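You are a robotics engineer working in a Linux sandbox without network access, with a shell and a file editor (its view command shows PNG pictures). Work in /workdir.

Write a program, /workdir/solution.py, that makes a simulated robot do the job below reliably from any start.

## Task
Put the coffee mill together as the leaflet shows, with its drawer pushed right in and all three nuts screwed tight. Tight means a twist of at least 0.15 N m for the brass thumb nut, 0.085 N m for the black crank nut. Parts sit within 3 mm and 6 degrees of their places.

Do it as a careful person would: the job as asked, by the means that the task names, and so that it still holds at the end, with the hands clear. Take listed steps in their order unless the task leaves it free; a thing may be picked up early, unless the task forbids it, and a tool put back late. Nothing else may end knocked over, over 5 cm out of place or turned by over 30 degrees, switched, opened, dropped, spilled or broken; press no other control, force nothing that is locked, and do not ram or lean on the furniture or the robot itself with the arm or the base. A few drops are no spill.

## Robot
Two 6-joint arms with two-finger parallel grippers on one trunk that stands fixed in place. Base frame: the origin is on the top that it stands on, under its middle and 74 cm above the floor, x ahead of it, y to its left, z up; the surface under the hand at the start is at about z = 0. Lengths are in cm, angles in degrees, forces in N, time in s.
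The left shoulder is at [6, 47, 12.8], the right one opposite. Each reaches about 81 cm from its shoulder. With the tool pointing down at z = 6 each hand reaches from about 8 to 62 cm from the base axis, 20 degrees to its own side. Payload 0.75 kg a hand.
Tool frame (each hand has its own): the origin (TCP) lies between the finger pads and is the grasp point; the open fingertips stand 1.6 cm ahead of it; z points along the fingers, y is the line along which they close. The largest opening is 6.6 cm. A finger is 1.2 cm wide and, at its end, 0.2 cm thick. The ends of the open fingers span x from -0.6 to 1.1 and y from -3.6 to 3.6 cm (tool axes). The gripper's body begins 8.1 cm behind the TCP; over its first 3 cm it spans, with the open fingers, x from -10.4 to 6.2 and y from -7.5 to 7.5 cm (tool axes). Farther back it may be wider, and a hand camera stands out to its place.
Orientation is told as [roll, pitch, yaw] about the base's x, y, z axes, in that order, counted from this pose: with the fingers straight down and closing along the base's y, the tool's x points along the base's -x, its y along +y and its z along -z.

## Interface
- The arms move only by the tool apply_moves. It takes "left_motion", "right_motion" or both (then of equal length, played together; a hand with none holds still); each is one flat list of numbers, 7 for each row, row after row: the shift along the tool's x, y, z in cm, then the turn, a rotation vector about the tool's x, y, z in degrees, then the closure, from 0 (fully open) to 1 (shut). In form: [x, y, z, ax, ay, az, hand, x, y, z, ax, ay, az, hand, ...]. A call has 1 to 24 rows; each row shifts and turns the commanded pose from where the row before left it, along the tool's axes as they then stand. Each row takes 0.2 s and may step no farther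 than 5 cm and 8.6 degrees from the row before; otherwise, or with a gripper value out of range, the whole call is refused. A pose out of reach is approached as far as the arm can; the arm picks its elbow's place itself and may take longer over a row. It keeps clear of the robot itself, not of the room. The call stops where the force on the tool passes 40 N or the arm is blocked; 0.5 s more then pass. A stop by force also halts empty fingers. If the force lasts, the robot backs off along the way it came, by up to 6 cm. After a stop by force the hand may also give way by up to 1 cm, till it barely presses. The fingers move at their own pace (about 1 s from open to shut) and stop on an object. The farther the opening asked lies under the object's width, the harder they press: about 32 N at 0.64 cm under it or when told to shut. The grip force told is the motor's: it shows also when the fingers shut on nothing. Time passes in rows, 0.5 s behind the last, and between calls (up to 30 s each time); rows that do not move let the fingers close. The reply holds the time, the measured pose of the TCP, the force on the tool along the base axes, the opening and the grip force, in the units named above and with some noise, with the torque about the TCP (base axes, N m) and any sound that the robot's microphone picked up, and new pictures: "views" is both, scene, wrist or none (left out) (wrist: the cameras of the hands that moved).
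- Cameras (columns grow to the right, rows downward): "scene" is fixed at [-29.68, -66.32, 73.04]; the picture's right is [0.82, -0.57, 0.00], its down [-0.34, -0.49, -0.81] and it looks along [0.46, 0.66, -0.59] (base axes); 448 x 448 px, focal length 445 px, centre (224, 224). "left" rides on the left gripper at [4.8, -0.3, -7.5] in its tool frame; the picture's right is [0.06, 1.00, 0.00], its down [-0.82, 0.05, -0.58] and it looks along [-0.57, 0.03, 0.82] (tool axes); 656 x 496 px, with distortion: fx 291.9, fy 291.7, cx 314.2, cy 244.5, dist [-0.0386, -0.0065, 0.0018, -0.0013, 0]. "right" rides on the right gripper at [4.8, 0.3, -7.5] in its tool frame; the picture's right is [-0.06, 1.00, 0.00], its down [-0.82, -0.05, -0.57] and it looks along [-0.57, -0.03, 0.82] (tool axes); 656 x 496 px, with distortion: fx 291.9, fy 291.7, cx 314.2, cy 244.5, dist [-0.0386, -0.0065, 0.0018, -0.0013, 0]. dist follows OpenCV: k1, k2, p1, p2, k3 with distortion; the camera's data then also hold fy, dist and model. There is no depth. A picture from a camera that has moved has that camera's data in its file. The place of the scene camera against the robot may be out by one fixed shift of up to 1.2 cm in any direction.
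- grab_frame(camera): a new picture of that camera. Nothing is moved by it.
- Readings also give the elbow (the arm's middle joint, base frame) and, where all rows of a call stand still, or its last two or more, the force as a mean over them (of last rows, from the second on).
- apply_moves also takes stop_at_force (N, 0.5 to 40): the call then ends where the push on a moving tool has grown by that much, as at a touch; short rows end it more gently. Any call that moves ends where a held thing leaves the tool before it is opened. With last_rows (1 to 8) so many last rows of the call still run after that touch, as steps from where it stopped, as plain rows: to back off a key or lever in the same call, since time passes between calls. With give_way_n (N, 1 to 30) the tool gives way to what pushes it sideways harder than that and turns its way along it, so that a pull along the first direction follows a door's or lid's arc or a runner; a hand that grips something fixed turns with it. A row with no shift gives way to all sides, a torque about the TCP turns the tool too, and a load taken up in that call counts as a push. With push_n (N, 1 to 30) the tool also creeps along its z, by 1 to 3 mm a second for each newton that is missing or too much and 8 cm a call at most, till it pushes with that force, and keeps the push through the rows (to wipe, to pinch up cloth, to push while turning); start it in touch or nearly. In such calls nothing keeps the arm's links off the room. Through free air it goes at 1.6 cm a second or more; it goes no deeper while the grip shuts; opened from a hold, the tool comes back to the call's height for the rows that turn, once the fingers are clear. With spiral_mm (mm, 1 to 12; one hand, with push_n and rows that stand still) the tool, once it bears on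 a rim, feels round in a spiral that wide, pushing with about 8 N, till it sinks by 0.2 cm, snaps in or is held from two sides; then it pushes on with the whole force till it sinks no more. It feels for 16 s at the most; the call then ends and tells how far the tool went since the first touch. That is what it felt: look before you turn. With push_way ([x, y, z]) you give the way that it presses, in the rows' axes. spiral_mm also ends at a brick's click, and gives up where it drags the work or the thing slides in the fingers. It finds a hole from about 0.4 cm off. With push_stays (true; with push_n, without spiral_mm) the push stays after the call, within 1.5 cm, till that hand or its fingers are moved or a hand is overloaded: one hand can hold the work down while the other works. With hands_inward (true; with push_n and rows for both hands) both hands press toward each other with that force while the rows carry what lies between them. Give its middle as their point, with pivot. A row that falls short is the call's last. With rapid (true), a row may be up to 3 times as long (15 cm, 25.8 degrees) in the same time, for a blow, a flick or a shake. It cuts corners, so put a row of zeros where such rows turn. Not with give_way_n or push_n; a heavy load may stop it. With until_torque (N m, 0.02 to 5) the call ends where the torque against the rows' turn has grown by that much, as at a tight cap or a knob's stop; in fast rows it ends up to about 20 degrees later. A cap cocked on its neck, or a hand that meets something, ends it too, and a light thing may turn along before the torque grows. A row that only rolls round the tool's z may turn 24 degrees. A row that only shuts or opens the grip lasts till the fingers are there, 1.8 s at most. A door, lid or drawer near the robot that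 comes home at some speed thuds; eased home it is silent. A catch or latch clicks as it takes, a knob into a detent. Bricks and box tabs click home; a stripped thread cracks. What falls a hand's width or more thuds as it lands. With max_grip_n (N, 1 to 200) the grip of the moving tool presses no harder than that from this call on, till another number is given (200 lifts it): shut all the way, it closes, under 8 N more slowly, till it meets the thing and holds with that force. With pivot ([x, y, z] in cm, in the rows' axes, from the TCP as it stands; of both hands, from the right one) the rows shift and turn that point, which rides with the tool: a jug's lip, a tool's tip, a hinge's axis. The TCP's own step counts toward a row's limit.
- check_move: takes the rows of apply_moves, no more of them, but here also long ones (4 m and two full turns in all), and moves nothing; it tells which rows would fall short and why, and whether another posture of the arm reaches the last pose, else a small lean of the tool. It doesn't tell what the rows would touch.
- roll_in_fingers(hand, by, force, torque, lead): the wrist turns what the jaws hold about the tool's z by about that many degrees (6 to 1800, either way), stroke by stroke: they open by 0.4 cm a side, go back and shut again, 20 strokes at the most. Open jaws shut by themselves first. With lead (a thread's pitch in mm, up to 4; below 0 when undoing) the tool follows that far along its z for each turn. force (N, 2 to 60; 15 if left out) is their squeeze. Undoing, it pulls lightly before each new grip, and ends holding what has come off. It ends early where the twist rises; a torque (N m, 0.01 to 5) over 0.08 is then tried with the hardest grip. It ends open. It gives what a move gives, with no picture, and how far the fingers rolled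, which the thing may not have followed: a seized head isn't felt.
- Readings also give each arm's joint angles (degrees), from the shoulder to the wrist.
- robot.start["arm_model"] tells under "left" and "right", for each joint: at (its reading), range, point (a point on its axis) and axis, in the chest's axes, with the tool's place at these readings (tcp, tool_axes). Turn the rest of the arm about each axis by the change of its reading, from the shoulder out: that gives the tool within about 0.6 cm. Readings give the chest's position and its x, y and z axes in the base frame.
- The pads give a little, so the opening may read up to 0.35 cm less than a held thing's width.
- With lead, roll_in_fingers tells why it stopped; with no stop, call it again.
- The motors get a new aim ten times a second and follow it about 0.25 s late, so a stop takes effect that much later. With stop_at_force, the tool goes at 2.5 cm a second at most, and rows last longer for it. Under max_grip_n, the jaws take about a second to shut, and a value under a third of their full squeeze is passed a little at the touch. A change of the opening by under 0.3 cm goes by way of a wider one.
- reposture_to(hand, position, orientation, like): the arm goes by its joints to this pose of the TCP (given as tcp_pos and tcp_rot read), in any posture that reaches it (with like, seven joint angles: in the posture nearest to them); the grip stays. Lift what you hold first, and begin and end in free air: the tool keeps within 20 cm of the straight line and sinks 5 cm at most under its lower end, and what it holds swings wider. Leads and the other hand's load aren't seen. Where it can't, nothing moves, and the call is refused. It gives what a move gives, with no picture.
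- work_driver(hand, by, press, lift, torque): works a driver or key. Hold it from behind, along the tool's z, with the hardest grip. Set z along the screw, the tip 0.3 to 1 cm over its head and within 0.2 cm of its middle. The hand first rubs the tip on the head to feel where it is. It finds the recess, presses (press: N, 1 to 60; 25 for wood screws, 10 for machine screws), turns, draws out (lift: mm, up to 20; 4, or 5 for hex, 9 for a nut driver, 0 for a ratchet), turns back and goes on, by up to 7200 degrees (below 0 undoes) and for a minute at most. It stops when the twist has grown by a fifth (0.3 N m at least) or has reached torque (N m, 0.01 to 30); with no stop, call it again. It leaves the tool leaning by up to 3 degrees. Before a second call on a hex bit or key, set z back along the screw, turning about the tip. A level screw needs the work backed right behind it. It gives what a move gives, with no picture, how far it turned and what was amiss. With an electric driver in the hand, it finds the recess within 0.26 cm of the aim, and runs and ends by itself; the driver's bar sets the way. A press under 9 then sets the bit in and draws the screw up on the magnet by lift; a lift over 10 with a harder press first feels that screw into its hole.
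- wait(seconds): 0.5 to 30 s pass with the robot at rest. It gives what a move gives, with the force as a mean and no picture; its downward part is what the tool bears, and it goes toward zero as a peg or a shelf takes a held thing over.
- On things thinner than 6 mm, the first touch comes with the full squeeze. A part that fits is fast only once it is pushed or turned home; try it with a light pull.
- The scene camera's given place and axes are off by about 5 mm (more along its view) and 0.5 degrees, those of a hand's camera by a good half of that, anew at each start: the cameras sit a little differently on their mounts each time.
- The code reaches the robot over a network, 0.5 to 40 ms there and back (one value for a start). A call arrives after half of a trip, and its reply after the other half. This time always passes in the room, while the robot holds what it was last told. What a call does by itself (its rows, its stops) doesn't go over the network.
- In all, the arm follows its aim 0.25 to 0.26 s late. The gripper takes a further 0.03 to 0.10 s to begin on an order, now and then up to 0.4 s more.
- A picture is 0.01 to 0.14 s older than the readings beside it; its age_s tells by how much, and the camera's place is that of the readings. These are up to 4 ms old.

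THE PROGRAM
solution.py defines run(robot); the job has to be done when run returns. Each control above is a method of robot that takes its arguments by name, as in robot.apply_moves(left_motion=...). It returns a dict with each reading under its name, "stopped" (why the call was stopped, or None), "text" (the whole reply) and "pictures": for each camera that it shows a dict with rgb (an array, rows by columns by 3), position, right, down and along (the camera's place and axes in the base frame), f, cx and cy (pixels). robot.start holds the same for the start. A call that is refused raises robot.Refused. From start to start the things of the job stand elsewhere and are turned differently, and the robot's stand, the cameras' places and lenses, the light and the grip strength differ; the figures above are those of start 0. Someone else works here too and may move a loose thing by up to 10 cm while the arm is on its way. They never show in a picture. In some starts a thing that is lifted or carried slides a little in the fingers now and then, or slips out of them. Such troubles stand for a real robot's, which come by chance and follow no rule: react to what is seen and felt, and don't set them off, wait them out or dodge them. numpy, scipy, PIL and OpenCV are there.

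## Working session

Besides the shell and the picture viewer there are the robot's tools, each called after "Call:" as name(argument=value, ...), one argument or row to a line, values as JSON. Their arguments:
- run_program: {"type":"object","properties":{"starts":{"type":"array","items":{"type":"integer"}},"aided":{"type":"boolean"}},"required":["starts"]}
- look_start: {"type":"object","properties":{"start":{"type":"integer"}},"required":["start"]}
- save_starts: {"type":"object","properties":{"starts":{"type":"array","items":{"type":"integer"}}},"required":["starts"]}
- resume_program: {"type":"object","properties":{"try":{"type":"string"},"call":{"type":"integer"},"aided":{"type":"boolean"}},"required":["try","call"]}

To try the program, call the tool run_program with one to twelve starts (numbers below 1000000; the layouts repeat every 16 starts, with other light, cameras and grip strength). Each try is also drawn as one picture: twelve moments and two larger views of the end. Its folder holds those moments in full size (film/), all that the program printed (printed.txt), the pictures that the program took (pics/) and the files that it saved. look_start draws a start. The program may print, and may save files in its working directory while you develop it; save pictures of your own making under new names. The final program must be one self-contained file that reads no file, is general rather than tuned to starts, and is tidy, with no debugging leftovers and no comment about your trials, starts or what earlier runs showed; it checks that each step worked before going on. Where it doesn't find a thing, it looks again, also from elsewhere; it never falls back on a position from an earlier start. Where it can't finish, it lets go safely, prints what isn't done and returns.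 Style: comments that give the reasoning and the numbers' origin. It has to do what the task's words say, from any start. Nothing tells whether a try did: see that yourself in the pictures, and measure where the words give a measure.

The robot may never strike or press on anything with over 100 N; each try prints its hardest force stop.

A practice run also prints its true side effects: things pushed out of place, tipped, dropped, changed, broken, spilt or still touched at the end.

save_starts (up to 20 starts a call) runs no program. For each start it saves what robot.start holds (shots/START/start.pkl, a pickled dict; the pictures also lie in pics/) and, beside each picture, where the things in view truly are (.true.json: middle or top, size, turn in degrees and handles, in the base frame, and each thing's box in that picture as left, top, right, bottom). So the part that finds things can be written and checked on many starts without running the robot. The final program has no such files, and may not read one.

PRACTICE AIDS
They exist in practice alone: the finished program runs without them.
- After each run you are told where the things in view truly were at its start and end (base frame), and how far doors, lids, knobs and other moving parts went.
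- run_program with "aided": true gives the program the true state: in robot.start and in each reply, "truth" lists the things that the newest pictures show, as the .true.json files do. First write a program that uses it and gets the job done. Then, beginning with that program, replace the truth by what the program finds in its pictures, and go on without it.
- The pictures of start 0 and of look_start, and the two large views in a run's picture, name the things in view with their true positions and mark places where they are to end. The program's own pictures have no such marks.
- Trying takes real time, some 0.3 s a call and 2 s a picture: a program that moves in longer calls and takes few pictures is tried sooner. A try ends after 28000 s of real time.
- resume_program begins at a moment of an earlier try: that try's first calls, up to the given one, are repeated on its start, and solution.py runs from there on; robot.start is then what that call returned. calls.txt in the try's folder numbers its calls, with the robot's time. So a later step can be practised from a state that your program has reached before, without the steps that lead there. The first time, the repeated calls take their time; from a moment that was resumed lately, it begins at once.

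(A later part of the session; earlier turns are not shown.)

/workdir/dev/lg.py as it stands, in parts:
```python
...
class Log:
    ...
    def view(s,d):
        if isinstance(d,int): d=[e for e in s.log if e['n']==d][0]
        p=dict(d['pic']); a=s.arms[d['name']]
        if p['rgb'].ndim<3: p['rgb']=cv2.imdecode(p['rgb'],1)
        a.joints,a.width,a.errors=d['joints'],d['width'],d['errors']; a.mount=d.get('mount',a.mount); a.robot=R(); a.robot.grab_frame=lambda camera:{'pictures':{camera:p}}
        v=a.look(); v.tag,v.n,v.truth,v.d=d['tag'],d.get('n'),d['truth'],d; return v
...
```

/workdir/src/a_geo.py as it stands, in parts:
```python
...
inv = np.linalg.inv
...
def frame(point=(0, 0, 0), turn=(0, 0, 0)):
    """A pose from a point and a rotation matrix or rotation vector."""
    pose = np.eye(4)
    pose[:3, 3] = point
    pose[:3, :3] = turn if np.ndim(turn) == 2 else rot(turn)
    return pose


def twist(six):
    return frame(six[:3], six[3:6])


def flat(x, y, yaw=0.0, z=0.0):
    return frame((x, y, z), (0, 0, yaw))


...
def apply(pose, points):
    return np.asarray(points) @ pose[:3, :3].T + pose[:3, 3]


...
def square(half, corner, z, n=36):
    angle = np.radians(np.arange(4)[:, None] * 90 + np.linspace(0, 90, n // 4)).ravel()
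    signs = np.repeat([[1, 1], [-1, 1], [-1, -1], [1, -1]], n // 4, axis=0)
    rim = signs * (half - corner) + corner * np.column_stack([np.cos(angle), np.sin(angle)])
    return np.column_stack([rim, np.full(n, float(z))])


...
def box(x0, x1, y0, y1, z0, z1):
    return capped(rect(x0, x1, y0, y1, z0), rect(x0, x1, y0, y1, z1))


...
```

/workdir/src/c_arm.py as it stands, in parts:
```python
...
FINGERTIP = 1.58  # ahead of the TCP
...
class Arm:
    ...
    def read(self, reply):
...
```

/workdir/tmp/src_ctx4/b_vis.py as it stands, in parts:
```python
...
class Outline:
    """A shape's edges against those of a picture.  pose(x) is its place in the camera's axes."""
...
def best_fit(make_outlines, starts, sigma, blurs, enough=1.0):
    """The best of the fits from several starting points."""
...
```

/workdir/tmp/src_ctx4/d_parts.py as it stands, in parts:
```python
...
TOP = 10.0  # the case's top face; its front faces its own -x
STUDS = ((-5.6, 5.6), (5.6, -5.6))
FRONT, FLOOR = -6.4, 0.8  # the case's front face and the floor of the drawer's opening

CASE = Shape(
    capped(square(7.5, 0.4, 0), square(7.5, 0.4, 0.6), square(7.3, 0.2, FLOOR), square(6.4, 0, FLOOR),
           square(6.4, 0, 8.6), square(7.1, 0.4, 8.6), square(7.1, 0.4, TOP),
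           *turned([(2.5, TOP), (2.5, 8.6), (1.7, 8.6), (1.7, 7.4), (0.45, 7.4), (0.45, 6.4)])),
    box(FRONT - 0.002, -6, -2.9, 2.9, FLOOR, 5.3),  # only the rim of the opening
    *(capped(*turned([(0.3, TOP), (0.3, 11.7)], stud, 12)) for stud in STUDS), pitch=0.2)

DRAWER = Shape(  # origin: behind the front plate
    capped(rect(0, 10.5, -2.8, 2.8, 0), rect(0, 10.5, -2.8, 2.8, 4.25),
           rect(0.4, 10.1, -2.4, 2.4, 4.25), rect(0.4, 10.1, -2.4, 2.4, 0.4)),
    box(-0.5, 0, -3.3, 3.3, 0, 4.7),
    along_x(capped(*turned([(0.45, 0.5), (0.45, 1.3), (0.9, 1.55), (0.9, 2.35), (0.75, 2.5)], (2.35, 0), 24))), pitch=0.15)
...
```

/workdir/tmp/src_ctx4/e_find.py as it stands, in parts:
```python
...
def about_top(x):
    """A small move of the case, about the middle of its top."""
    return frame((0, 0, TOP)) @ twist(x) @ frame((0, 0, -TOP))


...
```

View /workdir/tmp/m.png

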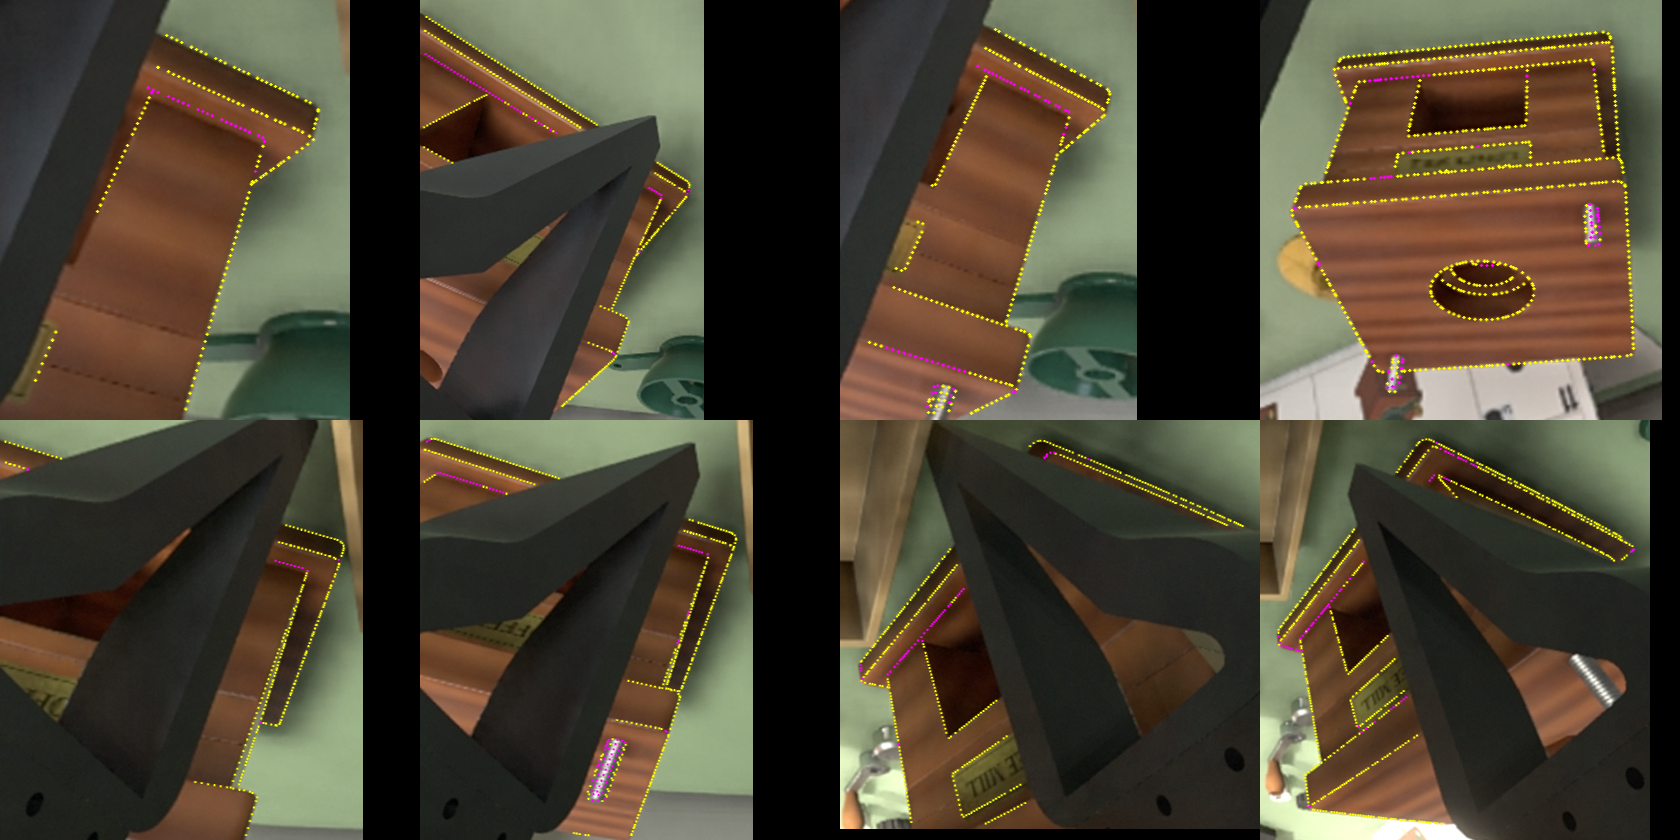

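```bash
cd /workdir; python - <<'E'
def sub(f,a,b,n=1):
    s=open(f).read(); assert s.count(a)>=1,(f,a); open(f,'w').write(s.replace(a,b,n))
f='src/d_parts.py'
sub(f,'FRONT, FLOOR = -6.4, 0.8','FRONT, FLOOR = -6.42, 1.0')
sub(f,'''square(7.5, 0.4, 0.6), square(7.3, 0.2, FLOOR), square(6.4, 0, FLOOR),
           square(6.4, 0, 8.6), square(7.1, 0.4, 8.6), square(7.1, 0.4, TOP),''','''square(7.5, 0.4, 0.93), square(-FRONT, 0, FLOOR),
           square(-FRONT, 0, 8.7), square(7.1, 0.4, 8.7), square(7.1, 0.4, TOP),''')
sub(f,'''FLOOR, 5.3),  # only the rim of the opening
''','''FLOOR, 5.5),  # only the rim of the opening
    box(FRONT - 0.03, -6, -3.12, 3.12, 6.65, 8),  # the name plate
''')
sub(f,'[(0.3, TOP), (0.3, 11.7)]','[(0.24, TOP), (0.24, 11.7)]')
E
cd dev; cat > t30.py <<'E'
from lg import *
L=Log('020_start2'); ref=flat(21.35,-1.73,-31.1)
for n in (142,144,156,158,160,162,178,181):
    v=L.view(n); d=v.d; a=v.arm
    fits=[f for f in L.D['fits'] if f[0][0]==n and f[0][1]=='DRAWER']; g=d['grasp']
    middle=frame((.35,0,FINGERTIP-.4)); x=max(fits,key=lambda f:f[0][2])[0][5]; g=middle@twist(x)@inv(middle)@g
    load=[(DRAWER,inv(a.mount)@g)]; base=inv(v.pose)@ref; s='%d '%n
    for sig,starts,bl in (([.5,.5,.15,.4,.4,1.5],.6*np.vstack([np.zeros(6),np.eye(6)[:2],-np.eye(6)[:2]]),(9,6,4,2,1,.8)),([.15,.15,.08,.15,.15,.4],[np.zeros(6)],(5,3,2,1,.8))):
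        fit=best_fit(lambda:[Outline(v,CASE,lambda x:base@about_top(x),load,wood_inside)],starts,sig,bl,.65)
        P=ref@about_top(fit.x); s+=' %.2f/%d %s front %s |'%(fit.score,fit.count,fit.x,apply(inv(ref)@P,[FRONT,0,3.2])-[FRONT,0,3.2])
    print(s)
E
python t30.py
```

```text
142  0.87/272 [ 0.2  -0.09  0.13  0.04 -0.42  0.49] front [ 0.25 -0.14  0.08] | 0.82/271 [ 0.29 -0.07  0.07 -0.02 -0.08  0.27] front [ 0.29 -0.1   0.06] |
144  0.86/257 [ 0.36 -0.05  0.06 -0.25 -0.34 -0.76] front [ 0.4  -0.    0.02] | 0.82/251 [ 0.31 -0.05  0.05 -0.03 -0.06  0.26] front [ 0.32 -0.08  0.04] |
156  0.61/174 [-0.57  0.29  0.01  0.06  0.04  0.83] front [-0.58  0.2   0.02] | 0.78/207 [ 0.38 -0.06  0.04 -0.01 -0.04 -0.38] front [ 0.38 -0.02  0.03] |
158  0.62/146 [-0.52  0.    0.01  0.03  0.21  0.31] front [-0.55 -0.03  0.03] | 0.59/148 [-0.45 -0.03 -0.01 -0.02  0.1  -0.16] front [-0.46 -0.01  0.  ] |
160  0.65/168 [-0.57 -0.3   0.05  0.1   0.39  0.58] front [-0.62 -0.35  0.09] | 0.58/164 [-0.53  0.01  0.05  0.    0.18  0.07] front [-0.55  0.    0.07] |
162  0.82/243 [ 0.21 -0.09  0.11  0.01 -0.28  0.58] front [ 0.25 -0.16  0.08] | 0.84/242 [ 0.23 -0.1   0.09 -0.03 -0.09  0.47] front [ 0.24 -0.15  0.08] |
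178  0.82/168 [ 0.39 -0.05 -0.   -0.37 -0.01 -0.32] front [ 0.39 -0.06 -0.01] | 0.83/168 [ 0.37 -0.04  0.01 -0.09 -0.04 -0.01] front [ 0.37 -0.05  0.01] |
181  0.83/165 [ 0.36 -0.03  0.03 -0.37 -0.02 -0.47] front [ 0.37 -0.02  0.02] | 0.76/164 [ 0.3  -0.03  0.06 -0.04 -0.06  0.06] front [ 0.31 -0.04  0.06] |
```

```bash
cd /workdir && ls src dev && wc -l src/*.py && cat src/h_mill.py
```

```text
dev:
calls.py
dbg.py
dims.py
e1.py
e2.py
e3.py
e4.py
e5.py
e6.py
e7.py
e8.py
e9.py
fake.py
geo.py
hand.py
harness.py
kin.py
lg.py
lib0.py
main.py
mk.sh
mont.py
prof.py
sheet.py
show.py
t1.py
t10.py
t11.py
t12.py
t13.py
t14.py
t15.py
t16.py
t17.py
t18.py
t19.py
t2.py
t20.py
t21.py
t22.py
t23.py
t24.py
t25.py
t26.py
t27.py
t28.py
t29.py
t3.py
t30.py
t4.py
t5.py
t6.py
t7.py
t8.py
t9.py
tr.sh
x1.py

src:
a_geo.py
b_vis.py
c_arm.py
d_parts.py
e_find.py
f_cell.py
g_hand.py
h_mill.py
  219 src/a_geo.py
  155 src/b_vis.py
  360 src/c_arm.py
   83 src/d_parts.py
  223 src/e_find.py
  113 src/f_cell.py
  178 src/g_hand.py
  366 src/h_mill.py
 1697 total
# --------------------------------------------------------------------------------------- the assembly

OFFERED = 12.3  # from home: the drawer's far end then clears the case's overhanging top by 1 cm
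DRAWER_LEANS = (-15, -8, 0)  # leaning shows the hand's camera the opening
STROKE = 160  # the wrist rolls 175 degrees either way


class Assembly(Handling):
    """The leaflet's steps."""

    case_home = None

    def sight(self, arm, but=()):
        """Looks at the mill.  Returns the picture and the case's pose as this arm has it here."""
        view = arm.look()
        if arm.held:
            self.check_load(arm, view)
        base = inv(view.pose) @ self.case.pose
        parts = {self.case: np.eye(4), **self.mounted}
        load = [(arm.held.shape, inv(arm.mount) @ arm.grasp)] if arm.held else []

        def outline(part):
            others = [(other.shape, base @ pose) for other, pose in parts.items() if other is not part]
            return Outline(view, part.shape, lambda x: base @ about_top(x) @ parts[part], others + load,
                           wood_inside if part is self.case else any_step)

        large = [part for part in (self.case, self.hopper, self.cover) if part in parts and part not in but]
        fit = best_fit(lambda: [outline(part) for part in large], 0.6 * np.vstack([np.zeros(6), np.eye(6)[:2], -np.eye(6)[:2]]),
                       [0.5, 0.5, 0.15, 0.4, 0.4, 1.5], (9, 6, 4, 2, 1, 0.8), enough=0.65)
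        if fit.score < 0.45:
            raise Trouble("the mill is not where it was")
        case = self.case.pose @ about_top(fit.x)
        self.case.pose = flat(*apply(case, (0, 0, TOP))[:2], yaw_of(case))
        return view, case

    def inspect(self, view, case, part, sigma, centre=0.0):
        """Fits a mounted part, which may have shifted, and turned about a height on its axis."""
        base, pivot = inv(view.pose) @ case, frame((0, 0, centre))
        others = [(CASE, base)] + [(shape, inv(view.pose) @ pose) for shape, pose in self.on_case(case, but=[part])]

        def placed(x):
            return self.mounted[part] @ pivot @ twist(x) @ inv(pivot)

        fit = Fit([Outline(view, part.shape, lambda x: base @ placed(x), others)], np.zeros(6), sigma, (5, 3, 2, 1, 0.8))
        fit.pose = placed(fit.x)
        return fit

    def line_up(self, arm, seat, height):
        """Brings the held part down to a height over its seat (in the case's axes), by sight.

        Returns the tool's pose for that seat.
        """
        for attempt in range(4):
            goal = self.sight(arm)[1] @ seat @ inv(arm.grasp)
            off = gap(raised(goal, height + 1.2), arm.tool)
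            if norm(off[:2]) > 0.3 or norm(off[3:]) > 1.5 or off[2] > 0.4:
                arm.slide(raised(goal, height + 1.2))
                if norm(off[:2]) > 0.6 or norm(off[3:]) > 3:
                    continue
            arm.glide(goal, height)
            if norm((arm.tool @ arm.grasp - goal @ arm.grasp)[:2, 3]) < 0.08 + 0.03 * attempt:
                break
        return goal

    def insert(self, arm, seat, gate, depth=0.25, keyed=False):
        """Pushes the held part to within a depth of its seat.  A close fit begins at the height `gate`."""
        tricks = [{}, {"spiral_mm": 4}, {"spiral_mm": 6}]
        if keyed:  # a hexagon meets its hole somewhere within 60 degrees
            tricks[1:1] = {"turn": 40}, {"turn": -45}, {"turn": -30}
        for _ in range(5):
            goal = self.line_up(arm, seat, gate + 0.25)
            height = gate
            for trick in tricks:
                sinking = True
                while sinking:
                    arm.press(4, height, **trick)
                    before, height, trick = height, (arm.tool - goal)[2, 3], {}
                    if height < depth:
                        return goal
                    sinking = height < before - 0.3
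            gate = min(gate, height + 0.1)
            arm.slide(raised(arm.tool, 1.4), pace=0.3)
        raise Trouble(f"the {arm.held.name} does not go in")

    def bring(self, part, seats, height, **how):
        """Takes a part and carries it to a height over the handiest of its seats.  Returns arm and seat."""
        goals = [self.case.pose @ seat for seat in seats]
        arm = next((arm for arm in self.arms if arm.held is part), None) or self.take(part, goals, **how)
        cloud = self.cloud()
        best = self.best_goal(arm, part, inv(arm.grasp), goals, cloud)
        if not best:
            self.put_down(arm)
            raise Trouble(f"the {part.name} lay wrong in the fingers")
        arm.travel(raised(best[1] @ inv(arm.grasp), height), cloud)
        return arm, inv(self.case.pose) @ best[1]

    def mount(self, part, seat, clear, gate, depth=0.25, keyed=False):
        """Lowers a part onto its seat.  Above the height `clear` it touches nothing."""
        arm, seat = self.bring(part, part.alike(seat), clear + 1.5)
        if clear > gate + 1.2:
            over = seat
            if self.spindle in self.mounted:  # first over the spindle's tip, wherever that leans
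                over = frame((*(apply(self.mounted[self.spindle], (0, 0, 11.85)) - seat[:3, 3])[:2], 0)) @ seat
            if not arm.glide(self.line_up(arm, over, clear + 0.3), gate + 1.4, 1.2):
                raise Trouble(f"the {part.name} is caught above its seat")
        goal = self.insert(arm, seat, gate, depth, keyed)
        left = (arm.tool - goal)[2, 3]
        self.mounted[part] = seat
        if keyed:  # the spindle turns along
            arm.slide(raised(goal, left), pace=0.4)
        self.let_go(arm, 3.5)
        arm.grip(OPEN)
        view, case = self.sight(arm, but=[part])
        fit = self.inspect(view, case, part, [0.05, 0.05, 0.2, 2, 2, 1])
        if part in (self.hopper, self.cover):  # later fits lean on these, so their play must be known
            self.mounted[part] = flat(*fit.pose[:2, 3], yaw_of(fit.pose), seat[2, 3])
        if part is self.spindle or self.spindle in self.mounted:
            self.mounted[self.spindle] = self.inspect(view, case, self.spindle, [0.02, 0.02, 0.03, 2, 2, 3]).pose
        return left, fit

    # The drawer

    def move_case(self, goal):
        """Draws the case over the table to a pose."""
        for _ in range(3):
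            off = gap(goal, self.case.pose)
            if norm(off[:2]) < 0.7 and abs(off[5]) < 2.5:
                return
            arm, cloud = self.left, self.cloud(but=[self.case])
            holds = [side @ self.case.hold(yaw) for side in self.case.alike(np.eye(4)) for yaw in self.case.grip.yaws]
            eases = [[self.ease(arm, pose @ hold, OPEN, cloud) for pose in (self.case.pose, goal)] for hold in holds]
            ranked = sorted((-min(pair), k) for k, pair in enumerate(eases) if None not in pair)
            if not ranked:
                raise Trouble("no hand can move the case")
            hold = holds[ranked[0][1]]
            self.rest(self.other(arm))
            arm.closure = 0.0
            arm.travel(raised(self.case.pose @ hold, 4), self.cloud())
            case = self.sight(arm)[1]
            arm.slide(raised(case @ hold, 3))
            if not arm.glide(case @ hold, 0, 0.6):
                raise Trouble("the fingers don't get into the case's bore")
            arm.grip(0)
            if abs(arm.width - self.case.grip.width) < 0.5:
                arm.slide(goal @ inv(self.case.pose) @ arm.tool, pace=0.25)
                self.case.pose = goal
            self.let_go(arm, 4)
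            self.sight(arm)

    def drawer_at(self, distance):
        """The drawer's pose in the case's axes when it is a distance from home."""
        return flat(FRONT - distance, 0, 0, FLOOR)

    def room_for_drawer(self):
        """The case's nearest pose in which the drawer can be offered to it: the mast stands close before its front."""
        here, others = self.case.pose, self.cloud(but=[self.case])
        without_drawer = self.cloud(but=[self.case, self.drawer])
        least = min(0.8, distance_to(others, CASE.bounds[None], here, 1))
        moves = itertools.product(range(-2, 8), range(-6, 7), range(-50, 51, 4))
        try:
            for dx, dy, turn in sorted(moves, key=lambda move: norm(np.divide(move, (4, 4, 25)))):
                self.case.pose = frame((dx, dy, 0)) @ here @ flat(0, 0, turn)
                offered = self.case.pose @ self.drawer_at(OFFERED)
                if (distance_to(without_drawer, DRAWER.bounds[None], offered, 2) >= 1.5
                        and all(distance_to(others, CASE.bounds[None], between(here, self.case.pose, share), 1) >= least
                                for share in (1, 0.7, 0.4))
                        and any(arm.route(raised(offered @ hold, 1), self.cloud(but=[self.drawer]))
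                                for arm, hold in self.grasps(self.drawer, [offered], DRAWER_LEANS))):
                    return self.case.pose
        finally:
            self.case.pose = here
        raise Trouble("there is no room to put the drawer in")

    def enter_drawer(self, arm):
        """Rests the held drawer's far end on the ledge before the opening, and slides it well in."""
        length = DRAWER.bounds[1, 0]
        dipped = frame((length, 0, -0.05), (0, 1.5, 0)) @ frame((-length, 0, 0))  # so that the far end finds the floor
        for aside in (0, 0, 0.1, -0.1, 0.2, -0.2):  # the opening leaves it about 0.1 cm a side
            for _ in range(3):
                case = self.sight(arm)[1]
                back, slope = -case[:3, 0], unit(case[:3, 2] * 0.5 - case[:3, 0])
                ledge = case @ self.drawer_at(length + 0.35) @ frame((0, aside, 0)) @ dipped @ inv(arm.grasp)
                off = gap(frame(1.6 * slope) @ ledge, arm.tool)
                arm.slide(frame(1.6 * slope) @ ledge)
                if norm(off[:3]) < 0.5 and norm(off[3:]) < 1.5:
                    break
            arm.glide(ledge, 0, back=slope)
            arm.glide(frame(-1.5 * back) @ ledge, 0, back=back)
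            case = self.sight(arm)[1]
            drawer = inv(case) @ arm.tool @ arm.grasp
            say("ENTER", drawer[:3, 3], rotvec(drawer), *_true("drawer"), *_true("case"))
            if drawer[0, 3] + length > FRONT + 0.6:  # else it has only pushed the case along
                arm.glide(case @ self.drawer_at(3.5) @ inv(arm.grasp), 0, 0.8, back)
                return
            arm.slide(frame(1.6 * slope) @ ledge, pace=0.4)
        raise Trouble("the drawer does not go in")

    def drawer_gap(self, arm):
        """Looks how far the drawer is from home."""
        view, case = self.sight(arm)
        fit = self.inspect(view, case, self.drawer, [1, 0.05, 0.05, 0.3, 0.5, 0.5])
        self.mounted[self.drawer] = self.drawer_at(FRONT - fit.pose[0, 3])
        return FRONT - fit.pose[0, 3]

    def push_drawer(self, arm):
        """Eases the drawer home with shut fingers on its knob, till the case itself gives way a little."""
        tip = hand_pose((DRAWER.bounds[0, 0], 0, 2.2), 0, -18) @ frame((0.2, 0, -FINGERTIP))
        for _ in range(4):
            left = self.drawer_gap(arm)
            if left < 0.12:
                return
            case, back = self.case.pose, -self.case.pose[:3, 0]
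            arm.grip(0)
            arm.travel(case @ self.drawer_at(left + 1.3) @ tip, self.cloud())
            goal = self.sight(arm)[1] @ self.drawer_at(-0.3) @ tip
            arm.glide(goal, 1, 1, back)
            arm.glide(goal, 0, 0.3, back)
            arm.slide(frame(2 * back + 2 * UP) @ arm.tool)
            arm.grip(OPEN)
        raise Trouble("the drawer does not go right in")

    def fit_drawer(self):
        """Turns the case clear of the mast, puts the drawer in, and puts the case back."""
        if self.case_home is None:  # a little toward the middle, so that both arms reach all of it
            self.case_home = frame((0, -np.clip(self.case.pose[1, 3], -2, 2), 0)) @ self.case.pose
        if self.drawer not in self.mounted:
            if not any(arm.held for arm in self.arms):
                if self.drawer.pose is None:
                    self.seek(self.drawer)
                self.move_case(self.room_for_drawer())
            arm, _ = self.bring(self.drawer, [self.drawer_at(OFFERED)], 1, leans=DRAWER_LEANS)
            self.enter_drawer(arm)
            self.mounted[self.drawer] = self.drawer_at(FRONT - (inv(self.sight(arm)[1]) @ arm.tool @ arm.grasp)[0, 3])
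            self.let_go(arm, 3.5)
            self.push_drawer(arm)
        self.move_case(self.case_home)

    # The nuts

    def hold_crank(self):
        """Forks the right hand round the crank's knob, lying nearly level to stay under the other hand's sweep."""
        arm = self.right
        knob = apply(self.case.pose @ self.mounted[self.crank], (6.24, 0, 2.2))
        heading = bearing(arm.hinges[0], knob)
        fork = hand_pose(knob, heading, -75) @ frame((-0.35, 0, 0.5 - FINGERTIP))
        self.rest(self.left)
        arm.closure = 0.0
        arm.travel(raised(fork, 3), self.cloud(), near=np.array([heading * arm.axes[0, 2], 0, 130, 0, -25, 0]))
        if not arm.glide(fork, 0, 1):
            raise Trouble("the hand does not get at the crank's knob")
        say("FORK", arm.joints, gap(arm.tool, fork), *_true("crank"))
        arm.look()
        arm.grip(0, 5)
        width = arm.width
        arm.grip(width + 0.5)
        say("FORKED", width, *_true("crank"), *_true("case"))
        if abs(width - 1.85) > 0.5:
            raise Trouble("the crank's knob is not between the fingers")

    def centre_on(self, arm, nut, height):
        """Puts the open hand, wound back, round a nut at a height over its seat.  Returns its pose for the seat."""
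        seat = self.mounted[nut]
        above = raised(self.case.pose @ seat @ nut.hold(0), height + 2.5)
        arm.closure = 1 - (nut.grip.width + 1.2) / OPEN
        if norm((arm.tool - above)[:2, 3]) > 1:
            arm.travel(hand_pose(above[:3, 3], bearing(arm.hinges[0], above[:2, 3])), self.cloud())
        else:
            arm.slide(hand_pose(above[:3, 3], yaw_of(arm.tool @ frame(turn=FINGERS_DOWN))))
        arm.roll(-STROKE - arm.wound)
        for _ in range(3):
            axis = self.sight(arm)[1] @ seat
            goal = axis @ nut.hold(yaw_of(inv(axis) @ arm.tool @ frame(turn=FINGERS_DOWN)))
            arm.slide(raised(goal, height + 1.8))
            arm.glide(goal, height)
            if norm((arm.tool - goal)[:2, 3]) < 0.1:
                break
        return goal

    def twist_home(self, arm, torque):
        """Turns on with the full grip in small steps, as only a resting wrist reads its torque well.  True if tight."""
        arm.grip(0)
        start, twists = arm.wound, [0.0]
        while arm.wound < STROKE + 8 and (arm.wound < start + 25 or twists[-1] > 0.4 * torque):
            arm.roll(2.5 if twists[-1] < torque else 0.5)
            twists.append(arm.torque[2])
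            say("  TWIST", arm.wound, arm.torque[2], *_true(self._nut), *_true("case"), _txt(arm.reply))
            if min(twists[-2:]) > torque:  # two readings, since each scatters by 0.02 N m
                return True
        return False

    def tighten(self, arm, nut, start, torque):
        """Runs a nut down its thread, whose pitch is 0.1 cm, from the height `start`, and twists it tight."""
        goal, height = self.centre_on(arm, nut, start - 0.2), start - 0.2
        for _ in range(16):
            arm.grip(0, 10)  # a light grip slips at the seat, where the wrist overshoots its stop
            off = (arm.tool - goal)[:3, 3]
            if abs(arm.width - nut.grip.width) > 0.35 or abs(off[2] - height) > 0.3 or norm(off[:2]) > 0.5:
                say("DRIFT", off, height, arm.width)
                arm.grip(nut.grip.width + 1.2)
                goal = self.centre_on(arm, nut, height)
                continue
            advance = 0.08 * (height > 0)
            height -= advance
            stopped = arm.roll(STROKE - arm.wound, advance, until_torque=0.07)
            say("STROKE", (arm.tool - goal)[:3, 3], height, arm.width, arm.wound, arm.torque, arm.force.round(), _txt(arm.reply), *_true(nut.name), *_true("spindle"), *_true("case"))
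            if (stopped or arm.torque[2] > 0.1) and self.twist_home(arm, torque):
                return
            arm.grip(nut.grip.width + 0.9)
            arm.roll(-STROKE - arm.wound)
        raise Trouble(f"the {nut.name} does not get tight")

    def screw_on(self, nut, seat, gate, torque, start=0.7):
        """Sets a nut on its stud, whose thread takes it at the height `start`, and turns it till it is tight."""
        self._nut = nut.name
        if nut not in self.mounted:
            arm, seat = self.bring(nut, nut.alike(seat), gate + 1.5)
            self.insert(arm, seat, gate, start + 0.2)
            self.mounted[nut] = seat
            self.let_go(arm, 2.5, 1.2)
        if nut is self.crank_nut:  # the spindle would turn along
            self.hold_crank()
            arm = self.left
        else:
            arm = min(self.arms, key=lambda arm: norm(arm.hinges[0] - (self.case.pose @ seat)[:3, 3]))
            self.rest(self.other(arm))
        self.tighten(arm, nut, start, torque)
        self.let_go(arm, 3.5)
        view, case = self.sight(arm)
        fit = self.inspect(view, case, nut, [0.04, 0.04, 0.4, 1, 1, 2])
        if nut is self.crank_nut:
            self.rest(self.left)
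            self.let_go(self.right, 3.5, 3)
            self.rest(self.right)
        return fit

    def steps(self):
        def seat(z, yaw=-90):
            return flat(0, 0, yaw, z)

        return [("survey", self.survey),
                ("drawer", self.fit_drawer),
                ("spindle", lambda: self.mount(self.spindle, seat(6.4), 3.6, 1.1)),
                ("ring burr", lambda: self.mount(self.burr, seat(8.6), 9.7, 1.4, 0.8)),
                ("hopper", lambda: self.mount(self.hopper, seat(TOP, -45), 8.3, 1.7)),
                ("first thumb nut", lambda: self.screw_on(self.thumb_nuts[0], flat(*STUDS[0], 0, 10.42), 1.3, 0.24)),
                ("second thumb nut", lambda: self.screw_on(self.thumb_nuts[1], flat(*STUDS[1], 0, 10.42), 1.3, 0.24)),
                ("bush", lambda: self.mount(self.bush, seat(13.2), 5.1, 4.1)),
                ("cover", lambda: self.mount(self.cover, seat(14), 4.3, 1.2)),
                ("collar", lambda: self.mount(self.collar, seat(15.25), 3, 2, keyed=True)),
                ("crank", lambda: self.mount(self.crank, seat(16.15), 2.1, 1.1, keyed=True)),
                ("crank nut", lambda: self.screw_on(self.crank_nut, seat(17.08), 1.2, 0.15))]

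    def recover(self):
        """After trouble: frees the hands of all but a load, and finds the mill again."""
        for arm in self.arms:
            if arm.held:
                arm.grip(0)
                try:
                    self.check_hold(arm)
                except Trouble as trouble:
                    print(trouble)
            if not arm.held:
                self.let_go(arm, 2)
                self.rest(arm)
```

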